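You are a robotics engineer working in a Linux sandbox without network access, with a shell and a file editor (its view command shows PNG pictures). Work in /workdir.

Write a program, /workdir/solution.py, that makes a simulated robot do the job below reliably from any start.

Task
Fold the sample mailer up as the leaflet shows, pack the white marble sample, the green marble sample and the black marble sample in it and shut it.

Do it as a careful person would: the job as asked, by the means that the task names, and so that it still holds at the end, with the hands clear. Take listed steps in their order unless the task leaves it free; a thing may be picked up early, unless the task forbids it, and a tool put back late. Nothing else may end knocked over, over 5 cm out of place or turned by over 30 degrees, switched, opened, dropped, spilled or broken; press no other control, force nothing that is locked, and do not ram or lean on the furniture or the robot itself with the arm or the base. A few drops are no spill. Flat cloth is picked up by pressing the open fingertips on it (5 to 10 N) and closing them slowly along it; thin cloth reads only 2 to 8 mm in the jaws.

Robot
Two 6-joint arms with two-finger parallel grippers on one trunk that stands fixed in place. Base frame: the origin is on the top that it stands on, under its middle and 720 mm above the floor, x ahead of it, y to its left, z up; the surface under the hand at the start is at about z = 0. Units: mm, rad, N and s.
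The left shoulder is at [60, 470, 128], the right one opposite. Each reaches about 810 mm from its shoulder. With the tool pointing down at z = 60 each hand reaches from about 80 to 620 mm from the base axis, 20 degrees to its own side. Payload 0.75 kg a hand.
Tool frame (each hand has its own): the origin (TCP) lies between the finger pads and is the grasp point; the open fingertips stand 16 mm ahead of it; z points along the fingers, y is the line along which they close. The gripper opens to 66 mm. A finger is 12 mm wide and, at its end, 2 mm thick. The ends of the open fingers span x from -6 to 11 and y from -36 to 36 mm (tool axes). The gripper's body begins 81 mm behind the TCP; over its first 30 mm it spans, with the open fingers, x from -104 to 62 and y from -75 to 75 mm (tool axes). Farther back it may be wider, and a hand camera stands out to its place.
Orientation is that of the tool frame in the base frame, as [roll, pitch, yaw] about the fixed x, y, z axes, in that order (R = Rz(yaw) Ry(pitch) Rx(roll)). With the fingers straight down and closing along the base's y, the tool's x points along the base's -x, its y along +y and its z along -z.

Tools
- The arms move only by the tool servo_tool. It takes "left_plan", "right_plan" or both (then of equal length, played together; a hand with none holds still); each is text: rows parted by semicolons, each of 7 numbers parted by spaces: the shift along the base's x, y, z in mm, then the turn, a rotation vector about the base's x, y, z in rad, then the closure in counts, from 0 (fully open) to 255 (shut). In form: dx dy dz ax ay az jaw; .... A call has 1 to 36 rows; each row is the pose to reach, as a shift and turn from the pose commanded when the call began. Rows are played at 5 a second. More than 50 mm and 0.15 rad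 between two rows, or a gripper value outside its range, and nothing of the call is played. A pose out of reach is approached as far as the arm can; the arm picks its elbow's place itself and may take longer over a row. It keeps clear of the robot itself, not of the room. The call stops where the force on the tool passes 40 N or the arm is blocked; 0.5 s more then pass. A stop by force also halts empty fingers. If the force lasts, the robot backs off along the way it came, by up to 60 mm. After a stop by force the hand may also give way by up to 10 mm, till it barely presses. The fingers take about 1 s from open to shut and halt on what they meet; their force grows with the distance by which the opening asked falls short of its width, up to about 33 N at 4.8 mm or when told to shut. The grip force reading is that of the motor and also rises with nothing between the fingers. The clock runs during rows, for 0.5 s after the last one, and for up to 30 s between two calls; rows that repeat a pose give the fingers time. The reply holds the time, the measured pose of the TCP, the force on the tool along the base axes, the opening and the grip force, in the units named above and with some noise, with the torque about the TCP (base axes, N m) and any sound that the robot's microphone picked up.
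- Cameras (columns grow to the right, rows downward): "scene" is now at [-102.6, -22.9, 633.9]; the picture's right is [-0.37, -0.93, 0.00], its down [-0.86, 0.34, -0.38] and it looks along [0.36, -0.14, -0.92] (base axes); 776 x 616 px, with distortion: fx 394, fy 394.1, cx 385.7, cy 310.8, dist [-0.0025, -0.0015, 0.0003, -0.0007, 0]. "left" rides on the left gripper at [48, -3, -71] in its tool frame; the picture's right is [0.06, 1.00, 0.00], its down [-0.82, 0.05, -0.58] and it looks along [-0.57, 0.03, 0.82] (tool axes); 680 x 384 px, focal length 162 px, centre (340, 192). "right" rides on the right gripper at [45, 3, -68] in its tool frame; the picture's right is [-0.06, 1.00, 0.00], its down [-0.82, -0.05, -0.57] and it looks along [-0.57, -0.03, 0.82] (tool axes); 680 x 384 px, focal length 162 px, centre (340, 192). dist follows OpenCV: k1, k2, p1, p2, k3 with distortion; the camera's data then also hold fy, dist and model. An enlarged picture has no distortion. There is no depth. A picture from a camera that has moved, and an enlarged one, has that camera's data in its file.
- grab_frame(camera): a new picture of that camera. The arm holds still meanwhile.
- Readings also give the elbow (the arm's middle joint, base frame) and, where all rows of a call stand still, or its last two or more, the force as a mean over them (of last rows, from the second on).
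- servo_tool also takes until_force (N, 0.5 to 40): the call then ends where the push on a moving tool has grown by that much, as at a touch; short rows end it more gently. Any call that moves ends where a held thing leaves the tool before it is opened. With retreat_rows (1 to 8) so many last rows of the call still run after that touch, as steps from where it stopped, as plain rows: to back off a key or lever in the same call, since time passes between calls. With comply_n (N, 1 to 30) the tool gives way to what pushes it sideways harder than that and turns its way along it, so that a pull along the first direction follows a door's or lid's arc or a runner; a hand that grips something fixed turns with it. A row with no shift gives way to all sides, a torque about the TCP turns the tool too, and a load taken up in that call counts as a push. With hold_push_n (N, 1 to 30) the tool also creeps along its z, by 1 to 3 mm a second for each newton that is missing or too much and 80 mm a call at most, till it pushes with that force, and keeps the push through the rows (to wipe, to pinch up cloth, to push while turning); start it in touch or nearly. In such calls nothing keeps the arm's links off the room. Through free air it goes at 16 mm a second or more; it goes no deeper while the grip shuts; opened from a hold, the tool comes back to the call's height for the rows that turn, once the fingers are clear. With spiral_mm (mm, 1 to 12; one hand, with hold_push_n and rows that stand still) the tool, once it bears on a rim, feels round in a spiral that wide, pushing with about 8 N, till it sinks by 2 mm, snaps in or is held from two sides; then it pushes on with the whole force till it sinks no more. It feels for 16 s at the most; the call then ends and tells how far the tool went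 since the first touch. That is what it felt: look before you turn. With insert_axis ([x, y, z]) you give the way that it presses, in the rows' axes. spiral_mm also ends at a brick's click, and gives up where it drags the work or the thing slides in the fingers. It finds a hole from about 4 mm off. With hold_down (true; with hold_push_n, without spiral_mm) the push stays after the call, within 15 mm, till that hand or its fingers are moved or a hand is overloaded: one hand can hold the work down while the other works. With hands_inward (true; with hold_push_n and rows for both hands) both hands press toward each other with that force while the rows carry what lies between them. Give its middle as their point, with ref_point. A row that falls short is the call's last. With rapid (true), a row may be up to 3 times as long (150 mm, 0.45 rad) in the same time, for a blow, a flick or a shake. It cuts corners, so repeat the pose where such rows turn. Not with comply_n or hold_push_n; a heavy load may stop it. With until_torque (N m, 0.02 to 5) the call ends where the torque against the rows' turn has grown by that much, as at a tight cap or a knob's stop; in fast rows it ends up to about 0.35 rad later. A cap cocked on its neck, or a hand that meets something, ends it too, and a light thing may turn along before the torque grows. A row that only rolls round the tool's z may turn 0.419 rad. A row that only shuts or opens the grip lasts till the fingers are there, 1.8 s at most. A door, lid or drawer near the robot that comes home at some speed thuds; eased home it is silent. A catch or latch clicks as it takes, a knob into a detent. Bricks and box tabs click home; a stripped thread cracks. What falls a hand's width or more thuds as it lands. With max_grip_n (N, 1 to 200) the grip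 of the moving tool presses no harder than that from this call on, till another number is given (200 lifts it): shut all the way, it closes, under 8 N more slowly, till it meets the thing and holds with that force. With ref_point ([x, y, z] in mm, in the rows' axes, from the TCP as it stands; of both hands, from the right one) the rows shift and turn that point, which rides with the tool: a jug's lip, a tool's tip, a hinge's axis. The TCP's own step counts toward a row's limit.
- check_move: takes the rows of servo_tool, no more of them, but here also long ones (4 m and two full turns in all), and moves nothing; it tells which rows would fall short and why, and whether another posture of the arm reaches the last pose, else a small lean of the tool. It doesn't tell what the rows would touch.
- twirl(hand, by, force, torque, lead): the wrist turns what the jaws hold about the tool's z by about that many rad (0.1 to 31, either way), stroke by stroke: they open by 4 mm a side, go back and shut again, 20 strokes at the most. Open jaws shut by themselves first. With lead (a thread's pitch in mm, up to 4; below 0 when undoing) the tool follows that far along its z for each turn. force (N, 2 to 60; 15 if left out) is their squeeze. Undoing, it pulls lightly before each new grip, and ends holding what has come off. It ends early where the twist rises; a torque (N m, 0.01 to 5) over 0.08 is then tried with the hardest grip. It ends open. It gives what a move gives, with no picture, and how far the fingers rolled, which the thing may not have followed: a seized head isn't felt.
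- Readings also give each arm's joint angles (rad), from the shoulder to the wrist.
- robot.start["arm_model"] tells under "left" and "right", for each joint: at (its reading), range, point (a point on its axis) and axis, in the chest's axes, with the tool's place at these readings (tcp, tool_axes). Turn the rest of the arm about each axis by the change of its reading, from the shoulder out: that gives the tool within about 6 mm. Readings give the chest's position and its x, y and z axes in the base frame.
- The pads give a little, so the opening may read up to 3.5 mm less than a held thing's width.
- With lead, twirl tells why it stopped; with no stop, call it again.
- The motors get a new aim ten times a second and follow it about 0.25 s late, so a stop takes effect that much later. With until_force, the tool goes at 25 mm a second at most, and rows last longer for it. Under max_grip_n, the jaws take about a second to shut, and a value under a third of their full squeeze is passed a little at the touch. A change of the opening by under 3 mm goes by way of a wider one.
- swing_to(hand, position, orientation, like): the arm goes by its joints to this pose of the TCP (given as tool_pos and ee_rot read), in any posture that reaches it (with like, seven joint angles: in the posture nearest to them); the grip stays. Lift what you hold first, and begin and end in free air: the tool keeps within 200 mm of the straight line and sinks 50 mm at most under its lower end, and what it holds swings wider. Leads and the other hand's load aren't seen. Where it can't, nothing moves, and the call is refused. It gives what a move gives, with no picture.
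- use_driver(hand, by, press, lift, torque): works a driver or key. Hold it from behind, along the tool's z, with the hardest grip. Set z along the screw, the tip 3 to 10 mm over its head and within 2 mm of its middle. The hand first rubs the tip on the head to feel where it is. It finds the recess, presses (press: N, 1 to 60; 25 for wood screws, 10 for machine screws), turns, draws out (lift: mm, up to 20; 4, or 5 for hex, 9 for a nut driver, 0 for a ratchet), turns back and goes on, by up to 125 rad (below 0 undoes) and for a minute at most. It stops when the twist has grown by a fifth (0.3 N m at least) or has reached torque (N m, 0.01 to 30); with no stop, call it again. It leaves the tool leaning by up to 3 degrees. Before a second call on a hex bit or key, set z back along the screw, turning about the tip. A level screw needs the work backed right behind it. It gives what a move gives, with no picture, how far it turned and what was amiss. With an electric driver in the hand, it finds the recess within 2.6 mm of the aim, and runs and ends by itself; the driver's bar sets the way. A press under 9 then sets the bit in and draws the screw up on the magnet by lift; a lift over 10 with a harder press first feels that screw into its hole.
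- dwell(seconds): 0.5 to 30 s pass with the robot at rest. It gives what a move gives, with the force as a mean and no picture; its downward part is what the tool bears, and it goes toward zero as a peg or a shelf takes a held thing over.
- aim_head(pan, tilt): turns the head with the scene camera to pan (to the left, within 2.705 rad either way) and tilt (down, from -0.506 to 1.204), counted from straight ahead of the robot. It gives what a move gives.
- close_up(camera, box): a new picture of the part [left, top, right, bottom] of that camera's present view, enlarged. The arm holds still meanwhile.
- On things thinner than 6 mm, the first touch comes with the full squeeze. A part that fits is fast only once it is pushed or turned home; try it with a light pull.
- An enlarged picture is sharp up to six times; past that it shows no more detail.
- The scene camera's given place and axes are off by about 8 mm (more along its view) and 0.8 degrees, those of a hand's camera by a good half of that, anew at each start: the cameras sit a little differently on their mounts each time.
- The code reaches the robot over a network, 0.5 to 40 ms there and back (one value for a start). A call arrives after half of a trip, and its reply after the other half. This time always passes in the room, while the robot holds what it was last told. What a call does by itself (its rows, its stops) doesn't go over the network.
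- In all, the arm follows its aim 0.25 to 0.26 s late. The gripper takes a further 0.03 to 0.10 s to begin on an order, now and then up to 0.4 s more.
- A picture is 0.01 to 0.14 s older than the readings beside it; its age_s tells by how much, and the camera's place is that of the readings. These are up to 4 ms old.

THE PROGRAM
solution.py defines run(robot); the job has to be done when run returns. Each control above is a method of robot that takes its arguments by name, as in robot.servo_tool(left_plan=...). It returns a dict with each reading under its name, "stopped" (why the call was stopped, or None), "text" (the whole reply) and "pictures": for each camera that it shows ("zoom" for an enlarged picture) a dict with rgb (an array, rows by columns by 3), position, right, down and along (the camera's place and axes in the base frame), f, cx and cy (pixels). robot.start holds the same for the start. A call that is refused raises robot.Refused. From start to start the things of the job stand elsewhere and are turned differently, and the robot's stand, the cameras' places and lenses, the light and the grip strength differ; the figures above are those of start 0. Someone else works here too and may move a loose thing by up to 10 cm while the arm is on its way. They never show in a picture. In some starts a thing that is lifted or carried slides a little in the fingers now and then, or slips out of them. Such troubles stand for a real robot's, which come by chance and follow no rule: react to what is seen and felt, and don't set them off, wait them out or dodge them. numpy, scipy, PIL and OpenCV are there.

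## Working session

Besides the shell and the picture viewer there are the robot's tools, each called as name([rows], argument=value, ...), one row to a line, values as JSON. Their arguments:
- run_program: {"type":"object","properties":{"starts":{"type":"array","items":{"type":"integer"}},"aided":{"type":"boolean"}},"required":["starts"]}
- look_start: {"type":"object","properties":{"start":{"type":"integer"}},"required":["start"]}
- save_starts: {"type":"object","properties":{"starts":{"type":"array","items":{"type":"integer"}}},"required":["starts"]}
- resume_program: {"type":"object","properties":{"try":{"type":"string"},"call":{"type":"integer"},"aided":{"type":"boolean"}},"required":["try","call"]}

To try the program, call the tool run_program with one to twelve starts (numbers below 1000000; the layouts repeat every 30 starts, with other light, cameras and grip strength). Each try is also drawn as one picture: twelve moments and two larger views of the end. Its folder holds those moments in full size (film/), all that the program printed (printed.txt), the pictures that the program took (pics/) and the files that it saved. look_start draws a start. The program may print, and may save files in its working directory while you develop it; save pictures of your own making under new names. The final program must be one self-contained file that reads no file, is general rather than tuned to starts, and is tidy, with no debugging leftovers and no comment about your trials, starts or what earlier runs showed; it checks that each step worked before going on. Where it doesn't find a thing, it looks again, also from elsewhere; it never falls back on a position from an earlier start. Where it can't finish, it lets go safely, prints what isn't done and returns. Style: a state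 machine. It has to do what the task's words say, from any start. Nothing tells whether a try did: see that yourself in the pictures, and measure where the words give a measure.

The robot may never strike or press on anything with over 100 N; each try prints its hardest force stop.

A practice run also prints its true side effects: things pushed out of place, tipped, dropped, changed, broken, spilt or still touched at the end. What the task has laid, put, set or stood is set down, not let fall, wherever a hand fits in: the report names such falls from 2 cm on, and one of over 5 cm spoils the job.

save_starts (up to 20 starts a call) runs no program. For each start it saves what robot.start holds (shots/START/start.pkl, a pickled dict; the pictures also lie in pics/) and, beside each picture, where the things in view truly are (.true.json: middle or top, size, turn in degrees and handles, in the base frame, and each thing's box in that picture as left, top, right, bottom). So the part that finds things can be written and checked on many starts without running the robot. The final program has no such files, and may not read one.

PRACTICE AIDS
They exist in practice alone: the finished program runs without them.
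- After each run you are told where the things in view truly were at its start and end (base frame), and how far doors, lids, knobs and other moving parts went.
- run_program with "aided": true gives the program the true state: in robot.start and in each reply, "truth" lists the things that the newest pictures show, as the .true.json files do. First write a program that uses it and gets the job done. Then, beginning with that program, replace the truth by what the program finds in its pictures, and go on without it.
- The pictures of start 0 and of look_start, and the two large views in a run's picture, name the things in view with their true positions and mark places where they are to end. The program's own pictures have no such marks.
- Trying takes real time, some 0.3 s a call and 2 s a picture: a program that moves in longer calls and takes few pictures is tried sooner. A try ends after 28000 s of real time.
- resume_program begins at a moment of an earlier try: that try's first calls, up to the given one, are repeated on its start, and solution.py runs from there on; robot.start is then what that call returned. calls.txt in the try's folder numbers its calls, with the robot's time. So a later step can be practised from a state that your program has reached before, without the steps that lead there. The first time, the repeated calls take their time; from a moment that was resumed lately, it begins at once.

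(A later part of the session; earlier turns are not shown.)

```bash
cd /workdir && cat src/a_base.py
```

```text
"""Fold the sample mailer, pack the three marble samples in it and shut it.

Units are mm, N and, unless a name says otherwise, degrees. The mailer's frame has its origin under the
middle of the base panel, with u toward the lid, v to the left and z up.
"""
import re

import cv2
import numpy as np
from scipy.spatial.transform import Rotation

HANDS = ('left', 'right')
SIDE = {'left': 1, 'right': -1}
OTHER = {'left': 'right', 'right': 'left'}
UP, DOWN = np.array([0., 0., 1.]), np.diag([-1., 1., -1.])
OPEN, SHUT = 66., 0.
TIP_AHEAD, WRIST_BEHIND = 16., 216.
SLIDING_FRICTION = .55


class Failed(Exception):
    """A step did not work."""


# ---------------------------------------------------------------- geometry

def vec(*values):
    return np.array(values, float)


def turn(rotvec):
    return cv2.Rodrigues(np.asarray(rotvec, float))[0]


def turn_of(matrix):
    return Rotation.from_matrix(matrix).as_rotvec()


def rot_x(angle):
    return turn([np.radians(angle), 0, 0])


def rot_y(angle):
    return turn([0, np.radians(angle), 0])


def rot_z(angle):
    return turn([0, 0, np.radians(angle)])


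def cos(angle):
    return np.cos(np.radians(angle))


def sin(angle):
    return np.sin(np.radians(angle))


def wrap(angle, period=360):
    return (angle + period / 2) % period - period / 2


def norm(vector):
    return float(np.linalg.norm(vector))


def leaning(lean, toward, roll=0):
    """Tool axes whose fingers point down and, by `lean`, toward the heading `toward`.

    With no roll the fingers close in the plane of the lean.
    """
    return rot_z(toward) @ rot_y(-lean) @ rot_z(roll + 90) @ DOWN


class Frame:
    """A place on the table."""

    def __init__(self, x=0., y=0., yaw=0.):
        self.x, self.y, self.yaw = x, y, yaw
        self.origin, self.axes = vec(x, y, 0), rot_z(yaw)

    def world(self, points):
        return np.asarray(points, float) @ self.axes.T + self.origin

    def local(self, points):
        return (np.asarray(points, float) - self.origin) @ self.axes

    def moved(self, step):
        return Frame(self.x + step[0], self.y + step[1], self.yaw + step[2])

    def step_to(self, goal):
        return vec(goal.x - self.x, goal.y - self.y, wrap(goal.yaw - self.yaw))

    def near(self, goal, distance, angle=180):
        step = self.step_to(goal)
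        return norm(step[:2]) <= distance and abs(step[2]) <= angle


# ---------------------------------------------------------------- arms

class Pose:
    """Where the point between the fingertips is to be, the opening, and the force it is to put forth."""

    def __init__(self, at=None, axes=None, gap=None, push=(0, 0, 0)):
        self.at = None if at is None else np.array(at, float)
        self.axes, self.gap, self.push = axes, gap, np.array(push, float)

    def after(self, last, frame):
        return Pose(last.at if self.at is None else frame.world(self.at),
                    last.axes if self.axes is None else frame.axes @ self.axes,
                    last.gap if self.gap is None else self.gap, frame.axes @ self.push)

    def toward(self, goal, share):
        return Pose(self.at + share * (goal.at - self.at),
                    turn(share * turn_of(goal.axes @ self.axes.T)) @ self.axes,
                    self.gap + share * (goal.gap - self.gap), self.push + share * (goal.push - self.push))


class Arm:
    """An arm's kinematics, its calibration and what it was last told."""
    JOINTS = [0, 1, 3, 4, 5, 6]
    STIFFNESS = vec(72, 200, 130, 40, 110, 10)

    def __init__(self, hand, start):
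        model, chest = start['arm_model'][hand], vec(0, 0, 128)
        self.hand = hand
        self.zero = np.array(model['at'])[self.JOINTS]
        self.range = np.array(model['range'])[self.JOINTS]
        self.points = np.array(model['point'])[self.JOINTS] + chest
        self.shafts = np.array(model['axis'])[self.JOINTS]
        self.shafts /= np.linalg.norm(self.shafts, axis=1)[:, None]
        self.tcp = np.array(model['tcp']) + chest
        self.tool = Rotation.from_matrix(np.array(model['tool_axes']).T).as_matrix()
        self.joint_error, self.shift, self.mount = np.zeros(6), np.zeros(3), np.zeros(6)
        self.heading = np.zeros(6)
        self.read(start)
        self.rebase(self.gap)

    def read(self, reply):
        key = self.hand + '_'
        self.read_at = vec(*reply[key + 'tool_pos'])
        self.read_axes = Rotation.from_euler('xyz', reply[key + 'ee_rot']).as_matrix()
        self.joints = np.array(reply[key + 'joint angles'])[self.JOINTS]
        self.force = vec(*reply[key + 'contact_force'])
        self.gap = reply[key + 'finger_gap']
        self.correct()

    def correct(self):
        """Work out where the fingertips truly are."""
        at, axes, _ = self.forward(self.joints)
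        true_at, true_axes, _ = self.forward(self.joints + self.joint_error)
        self.axes = true_axes @ axes.T @ self.read_axes
        self.at = self.read_at + true_at - at + self.shift + TIP_AHEAD * self.axes[:, 2]

    def adopt(self, shift):
        """Take the fingertips to be so far from where they were thought to be."""
        self.shift = self.shift + shift
        self.goal = Pose(self.goal.at + shift, self.goal.axes, self.goal.gap)
        self.correct()

    def rebase(self, gap):
        """Take the measured pose as the commanded one, as the robot does after a stop."""
        self.told = self.read_at, self.read_axes
        self.goal = Pose(self.at, self.axes, gap)
        self.bias = np.zeros(6)
        self.unsure = True

    def forward(self, joints):
        axes, offset, points, shafts = np.eye(3), np.zeros(3), [], []
        for point, shaft, angle in zip(self.points, self.shafts, joints - self.zero):
            points.append(axes @ point + offset)
            shafts.append(axes @ shaft)
            step = turn(shaft * angle)
            offset = axes @ (point - step @ point) + offset
            axes = axes @ step
        at, shafts = axes @ self.tcp + offset, np.array(shafts)
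        return at, axes @ self.tool, np.vstack([np.cross(shafts, at - np.array(points)).T, shafts.T])

    def inverse(self, at, axes, joints):
        joints = np.array(joints)
        for _ in range(40):
            now, now_axes, jacobian = self.forward(joints)
            miss = np.r_[at - now, 200 * cv2.Rodrigues(axes @ now_axes.T)[0].ravel()]
            jacobian[3:] *= 200
            step = np.linalg.solve(jacobian.T @ jacobian + 10 * np.eye(6), jacobian.T @ miss)
            size = np.abs(step).max()
            joints += step * min(1, .3 / max(size, 1e-9))
            if size < 2e-5:
                break
        return joints

    def joints_for(self, pose, near):
        """The joint readings at which the fingertips are truly at the pose."""
        at = pose.at - TIP_AHEAD * pose.axes[:, 2] - self.shift
        return self.inverse(at, pose.axes, near + self.joint_error) - self.joint_error

    def lag(self, joints, heading, push):
        """How far the joints stay behind their aim from weight, friction and a push at the tips."""
        _, axes, jacobian = self.forward(joints)
        lever = -(jacobian[2] + np.cross(jacobian[3:].T, -130 * axes[:, 2])[:, 2])
        rising = vec(-4, .024 * lever[1] - 5.2, 2, .1 * lever[3] - 4, .1 * lever[4] - 2.6, -5)
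        falling = vec(4, .086 * lever[1] - 6.9, .029 * lever[2] + 8.8, .1 * lever[3] + 4, .1 * lever[4] + 3, 5)
        torque = jacobian[:3].T @ push + jacobian[3:].T @ np.cross(TIP_AHEAD * axes[:, 2], push)
        return ((rising + falling + heading * (rising - falling)) / 2 - torque / self.STIFFNESS) * 1e-3

    def aims(self, poses):
        """The poses to command so that the fingertips pass through the given ones."""
        joints = rest = self.inverse(self.read_at, self.read_axes, self.joints)
        aims = []
        for pose in poses:
            joints = self.joints_for(pose, joints)
            moving = np.abs(joints - rest) > .0012
            self.heading = np.where(moving, np.sign(joints - rest), self.heading)
            rest = np.where(moving, joints, rest)
            aims.append(self.forward(joints - self.lag(joints, self.heading, pose.push) + self.bias)[:2])
        return aims

    def posture(self, pose):
        """The joint readings for a pose, with the wrist bent down and no joint wound past half a turn."""
        wrist = pose.at - WRIST_BEHIND * pose.axes[:, 2] - self.shift
        reach = wrist - self.points[0]
        joints = vec(np.arctan2(reach[1], reach[0]) * self.shafts[0, 2], 0, 1.5, 0, 0, 0)
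        for _ in range(15):
            at, axes, jacobian = self.forward(joints)
            lever = (TIP_AHEAD - WRIST_BEHIND) * axes[:, 2]
            slopes = jacobian[:3, :3] + np.cross(jacobian[3:, :3].T, lever).T
            joints[:3] += np.clip(np.linalg.lstsq(slopes, wrist - at - lever, rcond=1e-2)[0], -.25, .25)
        basis = np.c_[jacobian[3:, 3:5], np.cross(*jacobian[3:, 3:5].T)]
        joints[3:] = Rotation.from_matrix(basis.T @ pose.axes @ axes.T @ basis).as_euler('XYX')
        return joints - self.joint_error

    def miss(self):
        """How far each joint is from its goal."""
        now = self.inverse(self.read_at, self.read_axes, self.joints)
        return self.joints_for(self.goal, now) - now

    def reckon_told(self):
        """In free air, recover the commanded pose from the measured one."""
        now = self.inverse(self.read_at, self.read_axes, self.joints)
        self.told = self.forward(now - self.lag(now, self.heading, np.zeros(3)))[:2]
        self.unsure = False

    def after_stop(self):
        """Recover the commanded pose from the measured one and the load on the joints."""
        now = self.inverse(self.read_at, self.read_axes, self.joints)
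        self.told = self.forward(now - self.lag(now, np.zeros(6), -self.force))[:2]
        self.bias, self.unsure = np.zeros(6), True


class Body:
    """The robot's two arms, moved in the calibrated frame. A move that is stopped raises Failed."""
    MAX_ROWS = 28

    def __init__(self, robot):
        self.robot = robot
        self.arms = {hand: Arm(hand, robot.start) for hand in HANDS}
        self.heard = ''

    def call(self, control, **arguments):
        try:
            reply = getattr(self.robot, control)(**arguments)
        except self.robot.Refused as refusal:
            raise Failed('the robot refused %s: %s' % (control, refusal))
        if 'left_tool_pos' in reply:
            for arm in self.arms.values():
                arm.read(reply)
        self.heard += str(reply.get('heard') or '')
        return reply

    def picture(self, camera):
        return self.call('grab_frame', camera=camera)['pictures'][camera]

    def wait(self, seconds):
        self.call('dwell', seconds=seconds)

    def swing(self, hand, pose):
        """Go by the joints through free air; this also fixes the commanded pose."""
        arm = self.arms[hand]
        gap, tcp = arm.goal.gap, pose.at - TIP_AHEAD * pose.axes[:, 2]
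        reply = self.call('swing_to', hand=hand, position=list(tcp), like=list(np.insert(arm.posture(pose), 2, 0)),
                          orientation=list(Rotation.from_matrix(pose.axes).as_euler('xyz')))
        arm.rebase(gap)
        if reply['stopped']:
            raise Failed('the %s arm was stopped on its way' % hand)
        arm.told, arm.goal, arm.unsure = (tcp, pose.axes), Pose(pose.at, pose.axes, gap), False

    def move(self, frame=Frame(), step=35, turn_step=5.5, linger=0, squeeze=None, **paths):
        """Take one hand or both through poses given in the frame, and linger for so many rows at the last."""
        paths = {hand: path if isinstance(path, list) else [path] for hand, path in paths.items()}
        rows = {hand: [] for hand in paths}
        last = {hand: self.arms[hand].goal for hand in paths}
        for poses in zip(*paths.values()):
            goals = {hand: pose.after(last[hand], frame) for hand, pose in zip(paths, poses)}
            count = max(max(norm(goal.at - last[hand].at) / step,
                            np.degrees(norm(turn_of(goal.axes @ last[hand].axes.T))) / turn_step,
                            norm(goal.push - last[hand].push) / 5) for hand, goal in goals.items())
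            count = max(1, int(np.ceil(count - 1e-6)))
            for hand, goal in goals.items():
                rows[hand] += [last[hand].toward(goal, (k + 1) / count) for k in range(count)]
            last = goals
        rows = {hand: poses + [poses[-1]] * linger for hand, poses in rows.items()}
        for k in range(0, len(next(iter(rows.values()))), self.MAX_ROWS):
            self.play({hand: poses[k:k + self.MAX_ROWS] for hand, poses in rows.items()},
                      {'max_grip_n': squeeze} if squeeze else {})

    def play(self, rows, options):
        """Play rows of poses in one call. If the call ends because the fingers lost touch, play the rest anew."""
        aims = {hand: [self.arms[hand].told] + self.arms[hand].aims(poses) for hand, poses in rows.items()}
        plans, sources = {hand + '_plan': [] for hand in rows}, []
        for k in range(len(next(iter(rows.values())))):
            steps = {hand: (aim[k + 1][0] - aim[k][0], turn_of(aim[k + 1][1] @ aim[k][1].T))
                     for hand, aim in aims.items()}
            parts = 1 + int(max(max(norm(shift) / 48, norm(twist) / .14) for shift, twist in steps.values()))
            sources += [k] * parts
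            for hand, (shift, twist) in steps.items():
                (at, axes), (from_at, from_axes) = aims[hand][0], aims[hand][k]
                jaw = round(255 * np.clip(1 - rows[hand][k].gap / OPEN, 0, 1))
                for share in np.arange(1, parts + 1) / parts:
                    row = *(from_at + share * shift - at), *turn_of(turn(share * twist) @ from_axes @ axes.T)
                    plans[hand + '_plan'].append(' '.join('%.4f' % x for x in row) + ' %d' % jaw)
        reply = self.call('servo_tool', **{key: '; '.join(plan) for key, plan in plans.items()}, **options)
        for hand, poses in rows.items():
            self.arms[hand].told, self.arms[hand].goal = aims[hand][-1], poses[-1]
        trouble = reply['stopped']
        for hand, arm in self.arms.items():
            short = hand + ' hand out of reach' in reply['text']
            if reply['stopped'] or short:
                arm.after_stop()
            if short and norm(arm.at - arm.goal.at) > 15:
                trouble = trouble or 'the %s hand fell short' % hand
        if not trouble:
            return
        row = re.search(r'stopped in row (\d+)', reply['text'])
        if 'left the tool' in reply['text'] and row:
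            first = max(1, sources[min(int(row[1]), len(sources)) - 1])
            count = sources[-1] + 1 - first
            rest = {hand: rows[hand][first:] if hand in rows else [arm.goal] * count for hand, arm in self.arms.items()}
            return self.play(rest, options) if count else None
        for arm in self.arms.values():
            arm.goal = Pose(arm.at, arm.axes, SHUT if arm.goal.gap < 1 and arm.gap < 40 else arm.gap)
        raise Failed('a hand was stopped: %s' % trouble)

    def route(self, hand, frame, pose, height):
        """The way to a pose over the given height, with the wrist's joints turning evenly."""
        arm = self.arms[hand]
        goal = pose.after(arm.goal, frame)
        ends = [Pose((*end.at[:2], max(end.at[2], height)), end.axes) for end in (arm.goal, goal)]
        first, last = arm.joints_for(ends[0], arm.joints), arm.posture(ends[1])
        way = [Pose(ends[0].at)]
        for share in np.linspace(0, 1, 7)[1:]:
            axes = arm.forward(first + share * (last - first) + arm.joint_error)[1]
            way.append(Pose(ends[0].at + share * (ends[1].at - ends[0].at), axes, goal.gap))
        return way + [Pose(goal.at, goal.axes)]

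    def travel(self, frame=Frame(), height=0, exact=True, **poses):
        """Take one hand or both through free air to poses given in the frame."""
        self.move(step=45, turn_step=7, **{hand: self.route(hand, frame, pose, height) for hand, pose in poses.items()})
        if exact:
            self.settle(*poses)

    def settle(self, *hands, within=1.2):
        """In free air, take out what the joints' friction has left of the way."""
        for attempt in range(3):
            off = [hand for hand in hands if norm(self.arms[hand].at - self.arms[hand].goal.at) > within]
            for hand in hands:
                arm = self.arms[hand]
                if arm.unsure or (hand in off and norm(arm.at - arm.goal.at) > 4):
                    arm.reckon_told()
                    arm.bias = np.zeros(6)
                elif hand in off and attempt:
                    arm.bias += np.clip(.7 * arm.miss(), -.015, .015)
            if not off:
                break
            self.move(**{hand: Pose() for hand in off})
        for hand in hands:
            self.arms[hand].bias = np.zeros(6)

    def touch_down(self, *hands):
        """Sink until the fingertips, or what they hold, bear on something."""
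        sinking = [self.arms[hand] for hand in hands]
        for _ in range(18):
            heights = {arm: arm.at[2] for arm in sinking}
            self.move(**{arm.hand: Pose(arm.goal.at - 2.5 * UP) for arm in sinking})
            for arm, height in heights.items():
                if arm.force[2] > np.interp(height - arm.at[2], (1, 2.5), (5, 16)):
                    arm.goal = Pose((*arm.goal.at[:2], arm.at[2]), arm.goal.axes, arm.goal.gap)
                    sinking.remove(arm)
            if not sinking:
                return
        raise Failed('the fingers met nothing to bear on')

    def press(self, hand, force):
        """Press down where the fingertips are."""
        arm = self.arms[hand]
        self.move(linger=1, **{hand: Pose((*arm.goal.at[:2], arm.at[2]), push=-force * UP)})

    def rub(self, force, **goals):
        """Slide to poses while pressing down, at whatever height the fingertips have met the table."""
        paths = {}
        for hand, goal in goals.items():
            arm = self.arms[hand]
            way = vec(*(goal.at - arm.goal.at)[:2], 0)
            push = force * (SLIDING_FRICTION * way / max(norm(way), 3) - UP)
            paths[hand] = [Pose(vec(*arm.goal.at[:2], arm.at[2]) + share * way, axes, push=push)
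                           for share, axes in ((.2, None), (1, goal.axes))]
        self.move(step=12, **paths)

    def lift(self, height, *hands):
        """Stop pressing and rise by so much."""
        self.move(**{hand: [Pose(), Pose(self.arms[hand].goal.at + height * UP)] for hand in hands})

    def draw_back(self, hand, distance):
        """Retreat along the fingers."""
        goal = self.arms[hand].goal
        self.move(**{hand: Pose(goal.at - distance * goal.axes[:, 2])})
```

```bash
cd /workdir && cat src/b_shape.py src/d_seeing.py
```

```text
# ---------------------------------------------------------------- the mailer's shape

CARD = 3.
WALL_U, WALL_V, LID_U, TUCK_U = 56.6, 88.3, 114.6, 224.2
EAR_V, WING_V, TOP_V, INNER_V, EDGE_V, FRONT_U = 85., 77., 146.3, 153.3, 210.5, -114.8
EAR = [(112.3, 85.8), (110.4, 113.4), (96.7, 138.4), (63.5, 138.4), (59.6, 134.3), (59.6, 85.8)]
WING = [(217.3, 77.8), (200.3, 126.6), (163.7, 126.6), (148, 117), (138, 109.5), (129, 101.5), (122.5, 93),
        (118.5, 85), (117, 77.8)]
TUCK = [(275.3, 50.5), (273.5, 58.8), (268.8, 66), (261, 71), (252.5, 72.7), (TUCK_U, 72.7)]
INNER = [(53.5, INNER_V), (50.3, EDGE_V), (40.7, EDGE_V), (39, 213.3), (20.5, 213.3), (18.8, EDGE_V)]
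FRONT = [(FRONT_U, 85.8), (FRONT_U, 10.8), (-109.5, 9.3), (-105.6, 5.4)]


def mirror_u(points):
    return [(-u, v) for u, v in points[::-1]]


def mirror_v(points):
    return [(u, -v) for u, v in points[::-1]]


def both_v(points):
    return points + mirror_v(points)


SIDE_FLAP = [(WALL_U, WALL_V), (58, 95), (58, 147.8), (53.8, 147.8)] + INNER
OUTLINE = np.array(both_v(TUCK + [(TUCK_U, 77.8)] + WING + [(LID_U, 77.8), (LID_U, 85.8)] + EAR + SIDE_FLAP
                          + mirror_u(SIDE_FLAP) + mirror_u(EAR) + FRONT))
SLOTS = [np.array([(a, c), (a, d), (b, d), (b, c)]) for a, b in ((17.8, 41.7), (-41.7, -17.8))
         for c, d in ((80, 84.7), (-84.7, -80))]


def rim(polygon, spacing, shortest=9., outward=1):
    """Points along a polygon's sides, with the sides' outward normals."""
    polygon = np.asarray(polygon, float)
    following = np.roll(polygon, -1, 0)
    sense = outward * np.sign(np.sum(polygon[:, 0] * following[:, 1] - polygon[:, 1] * following[:, 0]))
    points, normals = [], []
    for a, b in zip(polygon, following):
        length = norm(b - a)
        if length >= shortest:
            along, count = (b - a) / length, max(1, int((length - 3) / spacing))
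            points += [a + along * (1.5 + (k + .5) / count * (length - 3)) for k in range(count)]
            normals += [sense * vec(along[1], -along[0])] * count
    return np.array(points), np.array(normals)


def flat_edges():
    """Points and normals of the edges at which the flat blank shows against the table."""
    points, normals = rim(OUTLINE, 4)
    seen = (np.abs(np.abs(points[:, 0]) - 58.8) > 2) | (np.abs(points[:, 1]) > 140)
    parts = [(points[seen], normals[seen])] + [rim(slot, 4, 4, -1) for slot in SLOTS]
    points, normals = (np.vstack(part) for part in zip(*parts))
    return np.c_[points, np.full(len(points), CARD)], np.c_[normals, np.zeros(len(points))]


FLAT_EDGES = flat_edges()


def panel_table():
    """For each panel: its parent, a point of its crease, the way it points when flat, and its outline."""
    panels = {
        'base': (None, (0, 0), (1, 0), both_v([(WALL_U, WALL_V), (-WALL_U, WALL_V)])),
        'front': ('base', (-WALL_U, 0), (-1, 0), both_v([(-WALL_U, 85.8), (FRONT_U, 85.8)])),
        'back': ('base', (WALL_U, 0), (1, 0), both_v([(LID_U, 85.8), (WALL_U, 85.8)])),
        'lid': ('back', (LID_U, 0), (1, 0), both_v([(TUCK_U, 77.8), (LID_U, 77.8)])),
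        'tuck': ('lid', (TUCK_U, 0), (1, 0), both_v(TUCK))}
    for hand, side in SIDE.items():
        for name, parent, crease, outline in (
                ('front ear', 'front', EAR_V, mirror_u(EAR)), ('back ear', 'back', EAR_V, EAR),
                ('wing', 'lid', WING_V, WING),
                ('outer', 'base', WALL_V, [(58, WALL_V), (58, TOP_V), (-58, TOP_V), (-58, WALL_V)]),
                ('top', hand + ' outer', TOP_V, [(54, TOP_V), (54, INNER_V), (-54, INNER_V), (-54, TOP_V)]),
                ('inner', hand + ' top', INNER_V, INNER[:2] + mirror_u(INNER[:2]))):
            panels[hand + ' ' + name] = parent, (0, side * crease), (0, side), [(u, side * v) for u, v in outline]
    return panels


def slab(outline, height):
    return np.array([(u, v, z) for u, v in outline for z in (0, height)], float)


def block(low_u, high_u, low_v, high_v, height=0):
    return slab([(low_u, low_v), (low_u, high_v), (high_u, high_v), (high_u, low_v)], height)


PANELS = panel_table()
SLABS = {name: slab(panel[3], CARD) for name, panel in PANELS.items()}
SAMPLE = block(-35, 35, -17.5, 17.5, 16)
SAMPLE_RIM = slab(rim(SAMPLE[::2, :2], 4)[0], 0)[::2]


class Mailer:
    """The mailer's place and the angles of its creases."""

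    def __init__(self, frame, angles=None):
        self.frame, self.angles = frame, dict(angles or dict.fromkeys(list(PANELS)[1:], 0.))

    def solids(self):
        """The corners of each panel in the table's frame."""
        placed = {'base': (self.frame.axes, self.frame.origin)}
        for name, angle in self.angles.items():
            parent, crease, way, _ = PANELS[name]
            axes, offset = placed[parent]
            step, pivot = turn(np.radians(angle) * vec(way[1], -way[0], 0)), vec(*crease, CARD / 2)
            placed[name] = axes @ step, axes @ (pivot - step @ pivot) + offset
        return [SLABS[name] @ axes.T + offset for name, (axes, offset) in placed.items()]

    def changed(self, names, step):
        """The mailer moved by the step's first three values, with the named creases turned by the others."""
        turned = {name: self.angles[name] + change for name, change in zip(names, step[3:])}
        return Mailer(self.frame.moved(step[:3]), {**self.angles, **turned})


# ---------------------------------------------------------------- finding things

def on_table(eye, points):
    """Where the lines from the eye through the points meet the table."""
    return eye[:2] + (points[..., :2] - eye[:2]) / np.maximum(1 - points[..., 2:] / eye[2], .05)


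class Chart:
    """A picture laid out on the table's plane, with x along its rows and y down its columns."""

    def __init__(self, view, low, high, scale, wood=None):
        self.eye, self.low, self.scale = view.at, vec(*low), scale
        x, y = np.meshgrid(*(np.arange(a, b, scale) for a, b in zip(low, high)))
        self.places = np.dstack([x, y, 0 * x])
        pixels = view.pixels(self.places)
        self.seen = view.inside(pixels, 1) & ((self.places - view.at) @ view.axes[:, 2] > 10)
        self.rgb = sample(view.rgb.astype(np.float32), pixels)
        red, green, blue = cv2.split(cv2.GaussianBlur(np.log(self.rgb + 4), (0, 0), .8))
        tints = np.dstack([red - blue, green - (red + blue) / 2, red])
        self.wood = self.wood_among(tints[self.seen]) if wood is None else wood
        self.warmth, self.greenness, self.light = np.moveaxis(tints - self.wood, 2, 0).astype(np.float32)

    @staticmethod
    def wood_among(tints):
        """The commonest warm tint."""
        warm = tints[tints[:, 0] > np.percentile(tints[:, 0], 90) - .25]
        wood = np.median(warm[warm[:, 1] < np.median(warm[:, 1])], 0)
        for _ in range(4):
            wood = np.median(warm[(np.abs(warm - wood)[:, :2] < (.09, .035)).all(1)], 0)
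        return wood

    def greyness(self):
        """From -1 on wood and card to 1 on grey, black, white or green things."""
        return np.clip((-self.warmth - .15) / .07 + np.maximum(-self.light - .5, 0) / .12, -1, 1) * self.seen

    def card(self):
        """From -1 on wood and on white things to 1 on card; 0 where the robot or a dark thing hides the table."""
        card = np.clip((.15 * self.warmth + self.greenness - .029) / .017, -1, 1)
        grey = np.clip(self.greyness(), 0, 1)
        return (card * (1 - grey) - grey * (self.light > .15)).astype(np.float32) * self.seen

    def cells(self, points):
        """Where the points show in the chart."""
        return (on_table(self.eye, points) - self.low) / self.scale

    def cover(self, solids):
        """The part of the chart that convex solids cover."""
        mask = np.zeros(self.seen.shape, np.uint8)
        for corners in solids:
            cv2.fillConvexPoly(mask, cv2.convexHull(np.round(16 * self.cells(corners)).astype(np.int32)), 1, shift=4)
        return mask

    def total(self, evidence, solids):
        """The evidence summed over what the solids cover, in square millimetres."""
        mask = self.cover(solids)
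        return cv2.mean(evidence, mask)[0] * cv2.countNonZero(mask) * self.scale ** 2

    def sweep(self, evidence, solids, about):
        """For each cell, the evidence summed over what the solids would cover if `about` were moved there."""
        mask = self.cover(solids)
        anchor = np.round(self.cells(about)).astype(int)
        left, top, width, height = cv2.boundingRect(np.vstack([cv2.findNonZero(mask)[:, 0], anchor]).astype(np.int32))
        kernel = mask[top:top + height, left:left + width].astype(np.float32)
        return self.scale ** 2 * cv2.filter2D(evidence, -1, kernel, anchor=(anchor - (left, top)).tolist(),
                                              borderType=cv2.BORDER_CONSTANT)


def climb(score, spread, rounds):
    """The step from zero at which the score is highest, found by an evolution strategy."""
    random = np.random.default_rng(0)
    step, scatter = np.zeros(len(spread)), np.diag(np.square(spread, dtype=float))
    for _ in range(rounds):
        tries = random.multivariate_normal(np.zeros(len(step)), scatter, 14)
        tries = np.vstack([tries, -tries])
        best = tries[np.argsort([-score(step + each) for each in tries])[:7]]
        step, scatter = step + best.mean(0), .68 * scatter + .32 * best.T @ best / len(best)
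    return step


def search_mailer(chart, mailer, yaws):
    """The mailer, folded as it is, at the place in the whole chart that it fits best."""
    evidence, middle = chart.card(), chart.places.mean((0, 1))
    best = -np.inf, None
    for yaw in yaws:
        sums = chart.sweep(evidence, Mailer(Frame(*middle[:2], yaw), mailer.angles).solids(), middle)
        cell = np.unravel_index(sums.argmax(), sums.shape)
        best = max(best, (sums[cell], Frame(*chart.places[cell][:2], yaw)), key=lambda found: found[0])
    return Mailer(best[1], mailer.angles)


def fit_mailer(chart, mailer, creases, spread=3.):
    """Fit the mailer's place and its creases, each named with the angles between which it may stand.

    Returns the mailer and the area of it that lies where the chart shows bare table.
    """
    evidence, names = chart.card(), list(creases)

    def score(step):
        return chart.total(evidence, mailer.changed(names, step).solids()) - 1.5 * np.abs(step[3:]).sum()

    for rounds in (10, 26):
        for k, (name, (low, high)) in enumerate(creases.items()):
            steps = np.outer(np.r_[0, np.arange(low, high + 1, 4) - mailer.angles[name]], np.eye(3 + len(names))[3 + k])
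            mailer = mailer.changed(names, max(steps, key=score))
        mailer = mailer.changed(names, climb(score, [spread, spread, spread / 3] + [2.5] * len(names), rounds))
        spread = 1.5
    bare = (cv2.GaussianBlur(evidence, (0, 0), 1.5) < -.5) & (chart.greyness() < 0) & (chart.cover(mailer.solids()) > 0)
    return mailer, cv2.countNonZero(cv2.erode(bare.astype(np.uint8), np.ones((3, 3)))) * chart.scale ** 2


def colour_of(chart, frame):
    """Which of the three samples lies at the frame."""
    mask = chart.cover([frame.world(SAMPLE * (.92, .85, 1))]) > 0
    if np.percentile(chart.greenness[mask], 65) > .085:
        return 'green'
    return 'white' if np.percentile(chart.light[mask], 30) > -.25 else 'black'


def find_samples(chart, count, doubt=0):
    """The things in the chart that have a sample's outline, best first, each as (fit, colour, frame).

    The fit is 1 for a grey outline with clear table all round it, and 0 where the two look alike.
    `doubt` is by how much the camera's height may be off.
    """
    evidence, middle = chart.greyness() + ~chart.seen * np.float32(.5), chart.places.mean((0, 1))
    halo = SAMPLE * (42 / 35, 24.5 / 17.5, 1)

    def contrast(measure, frame, lift=0):
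        solids = [[frame.world(solid) + lift * UP] for solid in (SAMPLE, halo)]
        inner, outer = map(measure, solids)
        area, whole = (chart.cover(solid).sum() * chart.scale ** 2 + 1e-6 for solid in solids)
        return (inner / area - (outer - inner) / (whole - area + 1e-6)) / 2

    def fit(frame, step):
        return contrast(lambda solids: chart.total(evidence, solids), frame.moved(step), step[3]) - (step[3] / 70) ** 2

    yaws = np.arange(0, 180, 12)
    fits = np.array([contrast(lambda solids: chart.sweep(evidence, solids, middle), Frame(*middle[:2], yaw))
                     for yaw in yaws])
    best, found = fits.max(0), []
    for _ in range(count):
        cell = np.unravel_index(best.argmax(), best.shape)
        if best[cell] < .35:
            break
        best[np.linalg.norm(chart.places - chart.places[cell], axis=2) < 38] = 0
        frame = Frame(*chart.places[cell][:2], yaws[fits[:, cell[0], cell[1]].argmax()])
        step = climb(lambda each: fit(frame, each), [3, 3, 5, doubt], 14 + doubt)
        found.append((fit(frame, step), colour_of(chart, frame.moved(step)), frame.moved(step)))
    return sorted(found, key=lambda each: -each[0])


class Eyes:
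    """The cameras, with what has been learnt about the scene camera's mount."""
    PANS, TILT = (0, -.35, .35), 1.1
    TABLE = (-200, -640), (620, 440)

    def __init__(self, body):
        self.body, self.shift, self.twist = body, np.zeros(3), np.eye(3)
        self.view = self.wood = self.pan = None

    def scene_view(self, picture):
        given = View(picture)
        return View(picture, given.at + given.axes @ self.shift, given.axes @ self.twist)

    def overview(self, pan=0):
        """A chart of the whole table."""
        if pan != self.pan:
            self.body.call('aim_head', pan=pan, tilt=self.TILT)
        self.pan, self.view = pan, self.scene_view(self.body.picture('scene'))
        chart = Chart(self.view, *self.TABLE, 4)
        self.wood = chart.wood
        return chart

    def close_view(self, points, pan=0):
        """An enlarged picture of the part of the scene in which the points lie."""
        if pan != self.pan:
            self.overview(pan)
        size, pixels = vec(*self.view.rgb.shape[1::-1]) - 1, self.view.pixels(points)
        half = size * min(.5, (np.ptp(pixels, axis=0) / size).max() / 2 + .015)
        middle = np.clip((pixels.min(0) + pixels.max(0)) / 2, half, size - half)
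        reply = self.body.call('close_up', camera='scene', box=[int(x) for x in (*(middle - half), *(middle + half))])
        return self.scene_view(reply['pictures']['zoom'])

    def close_chart(self, points, scale, pan=0):
        view = self.close_view(points, pan)
        flat = on_table(view.at, points)
        return Chart(view, flat.min(0) - 10, flat.max(0) + 10, scale, self.wood)

    def hand_chart(self, hand, points, scale):
        view = hand_view(self.body.arms[hand], self.body.picture(hand))
        flat = on_table(view.at, points)
        return Chart(view, flat.min(0), flat.max(0), scale)

    def level(self, blank):
        """Learn the scene camera's height and tilt from the flat blank. Returns its place, if its edges show."""
        view = self.close_view(blank.world(slab(1.1 * OUTLINE, CARD)))
        fitted, blank, agree = level_camera(view, blank, (22, 12, 6, 3, 2, 2))
        if agree < 100:
            return None
        self.twist = View(view.picture).axes.T @ fitted.axes
        self.adopt(fitted.at - view.at)
        return blank

    def adopt(self, shift):
        """Take the scene camera to be so far from where it was thought to be."""
        self.shift = self.shift + shift @ View(self.view.picture).axes
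        self.view = self.scene_view(self.view.picture)

    def grey_area(self, corners):
        """How many square millimetres within the corners show marble rather than card or wood."""
        chart = self.close_chart(corners, 1.5)
        return chart.total((chart.warmth < -.12).astype(np.float32), [corners])

    def samples(self, colours):
        """Where the samples of these colours lie. Those not seen at once are sought with the head turned."""
        found = {}
        for pan in self.PANS:
            for fit, colour, frame in find_samples(self.close_chart(block(-70, 600, -300, 380), 2, pan), 10):
                if fit > .68 and colour in colours and -35 < frame.x < 565 and -260 < frame.y < 335:
                    found.setdefault(colour, frame)
            if len(found) == len(colours):
                return found
        raise Failed('the %s sample is not to be seen' % ' and the '.join(set(colours) - set(found)))
```

```bash
cd /workdir && cat dev/dbg2.py dev/r1.py; cat mk; ls runs | tail -30; ls runs/069_start155 runs/072_start155
```

```text
# ---- dev only
import pickle, json, time, os, sys, glob, traceback
np.set_printoptions(precision=1, suppress=True, linewidth=220)
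_log = open('log.txt', 'a')
Body.n = 0; Body.truth = None; Body.t = 0
def log(*a): print('#%d t%.0f' % (Body.n, Body.t), *a, file=_log, flush=True)
def where():
    f = sys._getframe(2); out = []
    while f:
        if isinstance(f.f_locals.get('self'), Job) and f.f_code.co_name not in ('move', 'travel', 'run', '<lambda>', 'go_home'): out.append('%s:%d' % (f.f_code.co_name, f.f_lineno))
        f = f.f_back
    return '<'.join(out)
_call = Body.call; _seen = {}
_trace = open('trace.txt', 'a')
def _c(s, control, **k):
    r = _call(s, control, **k); Body.n += 1; Body.t = r.get('time_s', Body.t)
    if r.get('truth'):
        Body.truth = r['truth']
        for t in Body.truth:
            if 'mailer' in t['name'] or 'marble' in t['name']: continue
            c = vec(*t['centre']); L = _seen.setdefault(t['name'], []); k = [i for i, o in enumerate(L) if norm(o - c) < 45]
            if not k: L.append(c)
            elif norm(L[k[0]] - c) > 1.5: log('MOVED', t['name'], L[k[0]], c); L[k[0]] = c
    if control in ('servo_tool', 'swing_to', 'dwell'):
        odd = [l for l in r['text'].split('\n') if not l.startswith(('time_s', 'left_', 'right_', 'left joints', 'right joints', 'chest', 'head', 'stops so far'))]
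        if odd: log('!!', where(), ' | '.join(odd)[:230])
    else:
        print('#%d t%.0f %s %s' % (Body.n, Body.t, where(), control), file=_trace, flush=True)
    return r
Body.call = _c
_play = Body.play
def _p(s, rows, *a):
    try: _play(s, rows, *a)
    finally:
        F = Job.it.mailer.frame if Job.it.mailer else Frame()
        print('#%d t%.0f %s' % (Body.n, Body.t, where()), *['| %s %s e%s F%s g%.1f' % (h[0], F.local(x.goal.at), (x.at - x.goal.at) @ F.axes, (x.force @ F.axes).round(), x.gap) for h, x in s.arms.items() if h in rows], file=_trace, flush=True)
Body.play = _p
def short(name): return ''.join(w[0] for w in name.split())
def true_angles():
    return {''.join(w[0] for w in t['name'].split()[2:]): t['now'] for t in Body.truth or [] if 'now' in t and 'mailer' in t['name']}
def true_box():
    M = [t for t in Body.truth or [] if t['name'] == 'sample mailer']
    return Frame(*M[0]['centre'][:2], M[0]['yaw'] + 90) if M else None
def fr(f): return '(%.1f %.1f %.1f)' % (f.x, f.y, wrap(f.yaw)) if f else '-'
def true_samples():
    M = true_box(); return [(fr(Frame(*t['centre'][:2], t['yaw'])), t['centre'][2], t.get('tilt'), M and tuple(M.local(t['centre'])[:2].round())) for t in Body.truth or [] if t['name'] == 'marble sample']
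def tell_truth():
    if Body.truth: log('     true', fr(true_box()), ' '.join('%s=%.0f' % kv for kv in sorted(true_angles().items()) if abs(kv[1]) > .5))
_fit = fit_mailer
def fit_mailer(chart, mailer, creases, *a):
    m, bare = _fit(chart, mailer, creases, *a)
    log('  look', fr(m.frame), 'bare %.0f' % bare, ' '.join('%s=%.0f' % (short(k), m.angles[k]) for k in creases)); tell_truth()
    return m, bare
_find = find_samples
def find_samples(chart, *a):
    r = _find(chart, *a); log('  samples', *['%s %.2f %s' % (c, f, fr(p)) for f, c, p in r if f > .55])
    if Body.truth: log('     true', *[x[0] for x in true_samples()])
    return r
_cal = calibrate
def calibrate(arm, S):
    m = _cal(arm, S)
    if len(S) >= 6: log('  cal', arm.hand, len(S), 'miss %.2f' % m, arm.joint_error * 1e3, arm.shift)
    return m
_finit = Failed.__init__
def _fi(s, *a): _finit(s, *a); log('FAILED', where(), *a)
Failed.__init__ = _fi
KINDS = ('Job', 'Body', 'Arm', 'Pose', 'Frame', 'View', 'Mailer', 'Room', 'Eyes')
def _plain(o):
    if type(o).__name__ in KINDS: return ('@', type(o).__name__, _plain({k: v for k, v in o.__dict__.items() if k not in ('robot', 'states') and not (type(o).__name__ == 'Eyes' and k == 'body') and not (type(o).__name__ == 'Job' and k == 'arms')}))
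    if isinstance(o, dict): return {k: _plain(v) for k, v in o.items()}
    if isinstance(o, list): return [_plain(v) for v in o]
    if isinstance(o, tuple): return tuple(_plain(v) for v in o)
    return o
def _rich(o):
    if isinstance(o, tuple) and len(o) == 3 and isinstance(o[0], str) and o[0] == '@':
        x = object.__new__(globals()[o[1]]); x.__dict__.update(_rich(o[2])); return x
    if isinstance(o, dict): return {k: _rich(v) for k, v in o.items()}
    if isinstance(o, list): return [_rich(v) for v in o]
    if isinstance(o, tuple): return tuple(_rich(v) for v in o)
    return o
def snap(job, half=125, at=(20, 0, 40)):
    b = job.body; u, v = job.eyes.view.pixels(job.mailer.frame.world(at)); hh = half * 616 / 776
    u = min(max(u, half), 775 - half); v = min(max(v, hh), 615 - hh)
    p = b.call('close_up', camera='scene', box=[int(u - half), int(v - hh), int(u + half), int(v + hh)])['pictures']['zoom']
    cv2.imwrite('z%03d.png' % Body.n, p['rgb'][:, :, ::-1]); tell_truth()
RESWING = False; TRIES = None; RESUME = None; STOP = None; SNAPS = []; WATCH = {}
_move = Job.move
def _m(s, **k):
    _move(s, **k); name = sys._getframe(1).f_code.co_name
    if name in WATCH:
        A = {}
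        for cam in WATCH[name][0]:
            if cam == 'zoom':
                u, v = s.eyes.view.pixels(s.mailer.frame.world((10, 0, 40))); p = s.body.call('close_up', camera='scene', box=[int(u - 110), int(v - 87), int(u + 110), int(v + 87)])['pictures']['zoom']
            else: p = s.body.picture(cam)
            A.update(true_angles())
        log('   w', name, sys._getframe(1).f_lineno, ' '.join('%s=%.0f' % (n, A[n]) for n in WATCH[name][1].split() if n in A), *['| %s F%s g%.1f' % (h[0], (x.force @ s.mailer.frame.axes).round(), x.gap) for h, x in s.arms.items() if h in k])
Job.move = _m
_wait = Body.wait
def _w(s, t):
    _wait(s, t)
    if 'wait' in WATCH:
        A = {}
        for cam in HANDS: s.picture(cam); A.update(true_angles())
        log('   wait', where(), ' '.join('%s=%.0f' % kv for kv in A.items() if abs(kv[1]) > 20))
Body.wait = _w
def _wrap(job, state):
    def entered():
        if state.__name__ == STOP: raise StopIteration
        log('STATE', state.__name__, 'cpu %.0f' % time.process_time())
        pickle.dump((state.__name__, _plain(job)), open('mark_%d.pkl' % Body.n, 'wb'))
        return state()
    entered.__name__ = state.__name__
    return entered
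def _snapped(name):
    f = getattr(Job, name)
    def g(s, *a, **k):
        r = f(s, *a, **k); log('  after', name); snap(s); return r
    setattr(Job, name, g)
def run(robot):
    for name in SNAPS: _snapped(name)
    if RESUME:
        folder = glob.glob('/workdir/runs/%s*' % RESUME[0])[0]; Body.n = RESUME[1]
        name, old = pickle.load(open(folder + '/mark_%d.pkl' % Body.n, 'rb')); old = _rich(old)
        class R: start = pickle.load(open('/workdir/shots/29/start.pkl', 'rb'))
        job = Job(R); job.__dict__.update(old.__dict__); job.body.robot = robot; job.eyes.body = job.body; job.arms = job.body.arms
        if RESWING:
            for h in HANDS: job.body.swing(h, HOME[h])
        job.states = job.states[[s[0].__name__ for s in job.states].index(name):]
    else: job = Job(robot)
    Job.it = job
    job.states = [(_wrap(job, s[0]), s[1] if TRIES is None else TRIES, s[2]) for s in job.states]
    try: job.run()
    except StopIteration: pass
    except Exception: log(traceback.format_exc()); raise
    log('END', 'cpu %.0f' % time.process_time()); tell_truth(); log(true_samples())
_ga = Eyes.grey_area
def _g(s, c):
    a = _ga(s, c); log('  grey %.0f' % a); return a
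Eyes.grey_area = _g
RESUME = ('069_start155', 640); RESWING = True; TRIES = 1
WATCH = {k: (['zoom', 'right'], 'l tf bw llw rlw') for k in ('follow', 'lower_lid', 'press_lid', 'free_lid', 'fold_wing_flat')}
#!/bin/bash
# usage: ./mk [dev files appended]
cd /workdir; cat src/[a-g]_*.py > solution.py; for f in "$@"; do cat dev/$f >> solution.py; done; python3 -m py_compile solution.py
065_start136
065_start137
066_start130
066_start132
066_start136
066_start140
066_start141
066_start142
066_start143
066_start144
066_start145
066_start146
066_start147
066_start149
067_start142
068_start141
069_start150
069_start154
069_start155
069_start156
069_start157
069_start159
069_start164
069_start168
069_start169
069_start171
069_start172
069_start178
071_start155
072_start155
runs/069_start155:
calls.txt
film
film.png
log.txt
mark_0.pkl
mark_110.pkl
mark_111.pkl
mark_128.pkl
mark_13.pkl
mark_145.pkl
mark_158.pkl
mark_197.pkl
mark_200.pkl
mark_201.pkl
mark_215.pkl
mark_216.pkl
mark_237.pkl
mark_253.pkl
mark_255.pkl
mark_294.pkl
mark_311.pkl
mark_312.pkl
mark_332.pkl
mark_347.pkl
mark_368.pkl
mark_38.pkl
mark_398.pkl
mark_406.pkl
mark_408.pkl
mark_43.pkl
mark_434.pkl
mark_465.pkl
mark_505.pkl
mark_512.pkl
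mark_544.pkl
mark_579.pkl
mark_604.pkl
mark_605.pkl
mark_621.pkl
mark_622.pkl
mark_640.pkl
mark_680.pkl
mark_69.pkl
mark_715.pkl
mark_726.pkl
mark_744.pkl
mark_761.pkl
mark_773.pkl
mark_8.pkl
mark_91.pkl
pics
printed.txt
solution.py
trace.txt

runs/072_start155:
calls.txt
film
film.png
log.txt
mark_642.pkl
mark_713.pkl
pics
printed.txt
solution.py
trace.txt
```

```bash
cd /workdir && cat runs/072_start155/log.txt | cut -c1-200 | head -70; grep -n "lower_lid\|press_lid\|free_lid" runs/072_start155/trace.txt | cut -c1-220 | head -50
```

```text
#642 t1070 STATE lid cpu 1
#643 t1070   look (226.9 -4.0 1.0) bare 0 l=-7 t=96 lw=-3 rw=-2
#643 t1070      true (223.0 -6.0 0.0) lbe=90 liw=99 low=90 lwt=80 rlw=1
#658 t1111    w fold_wing_flat 1852 l=5 tf=47 llw=55 rlw=141 | r F[-3. -4. -0.] g40.6
#661 t1113    w fold_wing_flat 1853 l=5 tf=47 bw=85 llw=57 rlw=165 | r F[-2. -1. -0.] g12.5
#667 t1124    w fold_wing_flat 1852 l=2 tf=47 bw=85 llw=134 rlw=166 | l F[-3.  3.  1.] g40.5
#670 t1126    w fold_wing_flat 1853 l=2 tf=47 bw=85 llw=167 rlw=166 | l F[-2.  3.  1.] g12.2
#673 t1129    w free_lid 1858 l=1 tf=47 bw=85 llw=167 rlw=116 | r F[ 2.  2. -2.] g44.0
#676 t1131    w free_lid 1859 l=1 tf=47 bw=85 llw=167 rlw=100 | r F[ 2.  1. -0.] g43.9
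#684 t1143    w follow 1864 l=4 tf=94 bw=85 llw=170 rlw=100 | r F[2. 1. 4.] g40.6
#687 t1146    w free_lid 1858 l=5 tf=94 bw=85 llw=123 rlw=100 | l F[ 2. -2.  0.] g44.0
#690 t1148    w free_lid 1859 l=5 tf=94 bw=85 llw=101 rlw=100 | l F[ 3. -2.  0.] g44.0
#694 t1157    w follow 1864 l=49 tf=110 bw=86 llw=101 rlw=99 | r F[-1.  1.  3.] g48.8
#695 t1157   look (222.0 -3.6 1.0) bare 0 lw=93 rw=94
#695 t1157      true (218.0 -6.0 1.0) bw=86 fw=89 l=49 liw=99 llw=101 lwt=80 riw=98 rlw=99 row=90 rwt=81 tf=110
#696 t1161 !! follow:1864<lower_lid:1877<lid:1830 stopped in row 10 (right hand): the held thing left the tool; the commanded pose is now the measured one
#699 t1162    w follow 1864 l=78 tf=96 bw=87 llw=101 rlw=99 | r F[-0. -2.  0.] g45.7
#702 t1164    w lower_lid 1880 l=77 tf=96 llw=101 rlw=99 | r F[-1. -4.  2.] g66.0
#705 t1166    w press_lid 1885 l=95 tf=84 llw=101 rlw=99 | r F[ 2. -4. 12.] g66.0
#709 t1176    w press_lid 1888 l=95 tf=84 llw=101 rlw=99 | r F[-0.  0. -2.] g66.1
#712 t1177    w press_lid 1889 l=95 tf=84 bw=87 rlw=99 | r F[0. 3. 1.] g66.1
#713 t1182 STATE lid cpu 4
#714 t1182   look (230.4 -3.5 3.2) bare 0 l=56 t=88 lw=96 rw=107
#714 t1182      true (225.0 -6.0 2.0) lbe=90 lfe=90 liw=99 low=90 lwt=80
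#717 t1188   look (231.0 -5.3 3.6) bare 0 l=88 t=88
#717 t1188      true (225.0 -6.0 2.0) bw=87 fw=88 l=95 lbe=90 lfe=90 liw=99 llw=101 low=90 lwt=80 tf=84
#718 t1194 END cpu 5
#718 t1194      true (225.0 -6.0 2.0) lbe=90 lfe=90 liw=99 low=90 lwt=80
#718 t1194 [('(232.0 -53.0 4.0)', 11.0, 0, (np.float64(5.0), np.float64(-47.0))), ('(228.0 35.0 -178.0)', 11.0, 0, (np.float64(4.0), np.float64(41.0))), ('(226.0 -7.0 -178.0)', 11.0, 0, (np.float64(1.
29:#671 t1129 free_lid:1858<fold_wings:1847<lid:1829 | r [ 48. -66. 118.] e[-2.2  0.4 -0.9] F[ 2.  2. -2.] g44.0
30:#672 t1129 free_lid:1858<fold_wings:1847<lid:1829 close_up
31:#673 t1129 free_lid:1858<fold_wings:1847<lid:1829 grab_frame
32:#674 t1131 free_lid:1859<fold_wings:1847<lid:1829 | r [  48. -135.  118.] e[-1.1  0.   0.2] F[ 2.  1. -0.] g43.9
33:#675 t1131 free_lid:1859<fold_wings:1847<lid:1829 close_up
34:#676 t1131 free_lid:1859<fold_wings:1847<lid:1829 grab_frame
35:#677 t1137 lower_lid:1870<lid:1830 | r [ 55.7 -29.2 215. ] e[ 0.4 -0.7 -1.3] F[-2. -3. -2.] g38.0
36:#678 t1138 lower_lid:1870<lid:1830 | r [ 57.2  -8.  205.9] e[0.3 0.  2. ] F[2. 3. 1.] g38.0
37:#679 t1139 lower_lid:1870<lid:1830 | r [ 57.2  -8.  205.9] e[ 0.8 -0.1 -2.1] F[-1. -1.  0.] g38.0
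38:#680 t1140 lower_lid:1870<lid:1830 | r [ 57.2  -8.  205.9] e[ 0.3 -0.8  2.1] F[ 1.  1. -2.] g38.0
39:#681 t1141 lower_lid:1870<lid:1830 | r [ 57.2  -8.  205.9] e[-2.1  0.6 -0.1] F[0. 0. 0.] g38.0
40:#682 t1143 follow:1864<lower_lid:1871<lid:1830 | r [ 41.5  -8.  164. ] e[ 3.7 -1.2  7.2] F[2. 1. 4.] g40.6
41:#683 t1143 follow:1864<lower_lid:1871<lid:1830 close_up
42:#684 t1143 follow:1864<lower_lid:1871<lid:1830 grab_frame
43:#685 t1146 free_lid:1858<lower_lid:1873<lid:1830 | l [ 48.  66. 118.] e[-1.7 -0.9 -0.1] F[ 2. -2.  0.] g44.0
44:#686 t1146 free_lid:1858<lower_lid:1873<lid:1830 close_up
45:#687 t1146 free_lid:1858<lower_lid:1873<lid:1830 grab_frame
46:#688 t1148 free_lid:1859<lower_lid:1873<lid:1830 | l [ 48. 135. 118.] e[-0.4 -0.5  0.3] F[ 3. -2.  0.] g44.0
47:#689 t1148 free_lid:1859<lower_lid:1873<lid:1830 close_up
48:#690 t1148 free_lid:1859<lower_lid:1873<lid:1830 grab_frame
49:#691 t1152 lower_lid:1874<lid:1830 | l [ 10.  403.9 200. ] e[-0.7  0.4 -0.6] F[ 1. -1.  2.] g44.0
50:#692 t1157 follow:1864<lower_lid:1875<lid:1830 | r [-18.2  -8.  105. ] e[-3.7  3.2  2.2] F[-1.  1.  3.] g48.8
51:#693 t1157 follow:1864<lower_lid:1875<lid:1830 close_up
52:#694 t1157 follow:1864<lower_lid:1875<lid:1830 grab_frame
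53:#695 t1157 look:1259<check_wings:1896<lower_lid:1876<lid:1830 close_up
54:#697 t1162 follow:1864<lower_lid:1877<lid:1830 | l [ 10.  403.9 200. ] e[-0.2  0.7 -1.1] F[-1.  2. -1.] g44.0 | r [-26.9  -8.   70.3] e[-1.8  1.2  1.1] F[-0. -2.  0.] g45.7
55:#697 t1162 follow:1864<lower_lid:1877<lid:1830 | r [-26.9  -8.   70.3] e[-1.8  1.2  1.1] F[-0. -2.  0.] g45.7
56:#698 t1162 follow:1864<lower_lid:1877<lid:1830 close_up
57:#699 t1162 follow:1864<lower_lid:1877<lid:1830 grab_frame
58:#700 t1164 lower_lid:1880<lid:1830 | r [-39.7  -8.   78. ] e[3.  1.7 3.2] F[-1. -4.  2.] g66.0
59:#701 t1164 lower_lid:1880<lid:1830 close_up
60:#702 t1164 lower_lid:1880<lid:1830 grab_frame
61:#703 t1166 press_lid:1885<lid:1831 | r [-53.  -8.  62.] e[ 2.9 -2.4 -2.2] F[ 2. -4. 12.] g66.0
62:#704 t1166 press_lid:1885<lid:1831 close_up
63:#705 t1166 press_lid:1885<lid:1831 grab_frame
64:#707 t1176 press_lid:1888<lid:1831 | r [-53.  -8.  85.] e[-0.6  1.   0.8] F[-0.  0. -2.] g66.1
65:#708 t1176 press_lid:1888<lid:1831 close_up
66:#709 t1176 press_lid:1888<lid:1831 grab_frame
67:#710 t1177 press_lid:1889<lid:1831 | r [-53. -60. 150.] e[-1.2  1.9  1.5] F[0. 3. 1.] g66.1
68:#711 t1177 press_lid:1889<lid:1831 close_up
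69:#712 t1177 press_lid:1889<lid:1831 grab_frame
70:#713 t1182 press_lid:1891<lid:1831 | r [  46.  -416.8  230. ] e[-1.1  1.4  1.5] F[-2.  1. -2.] g66.1
```

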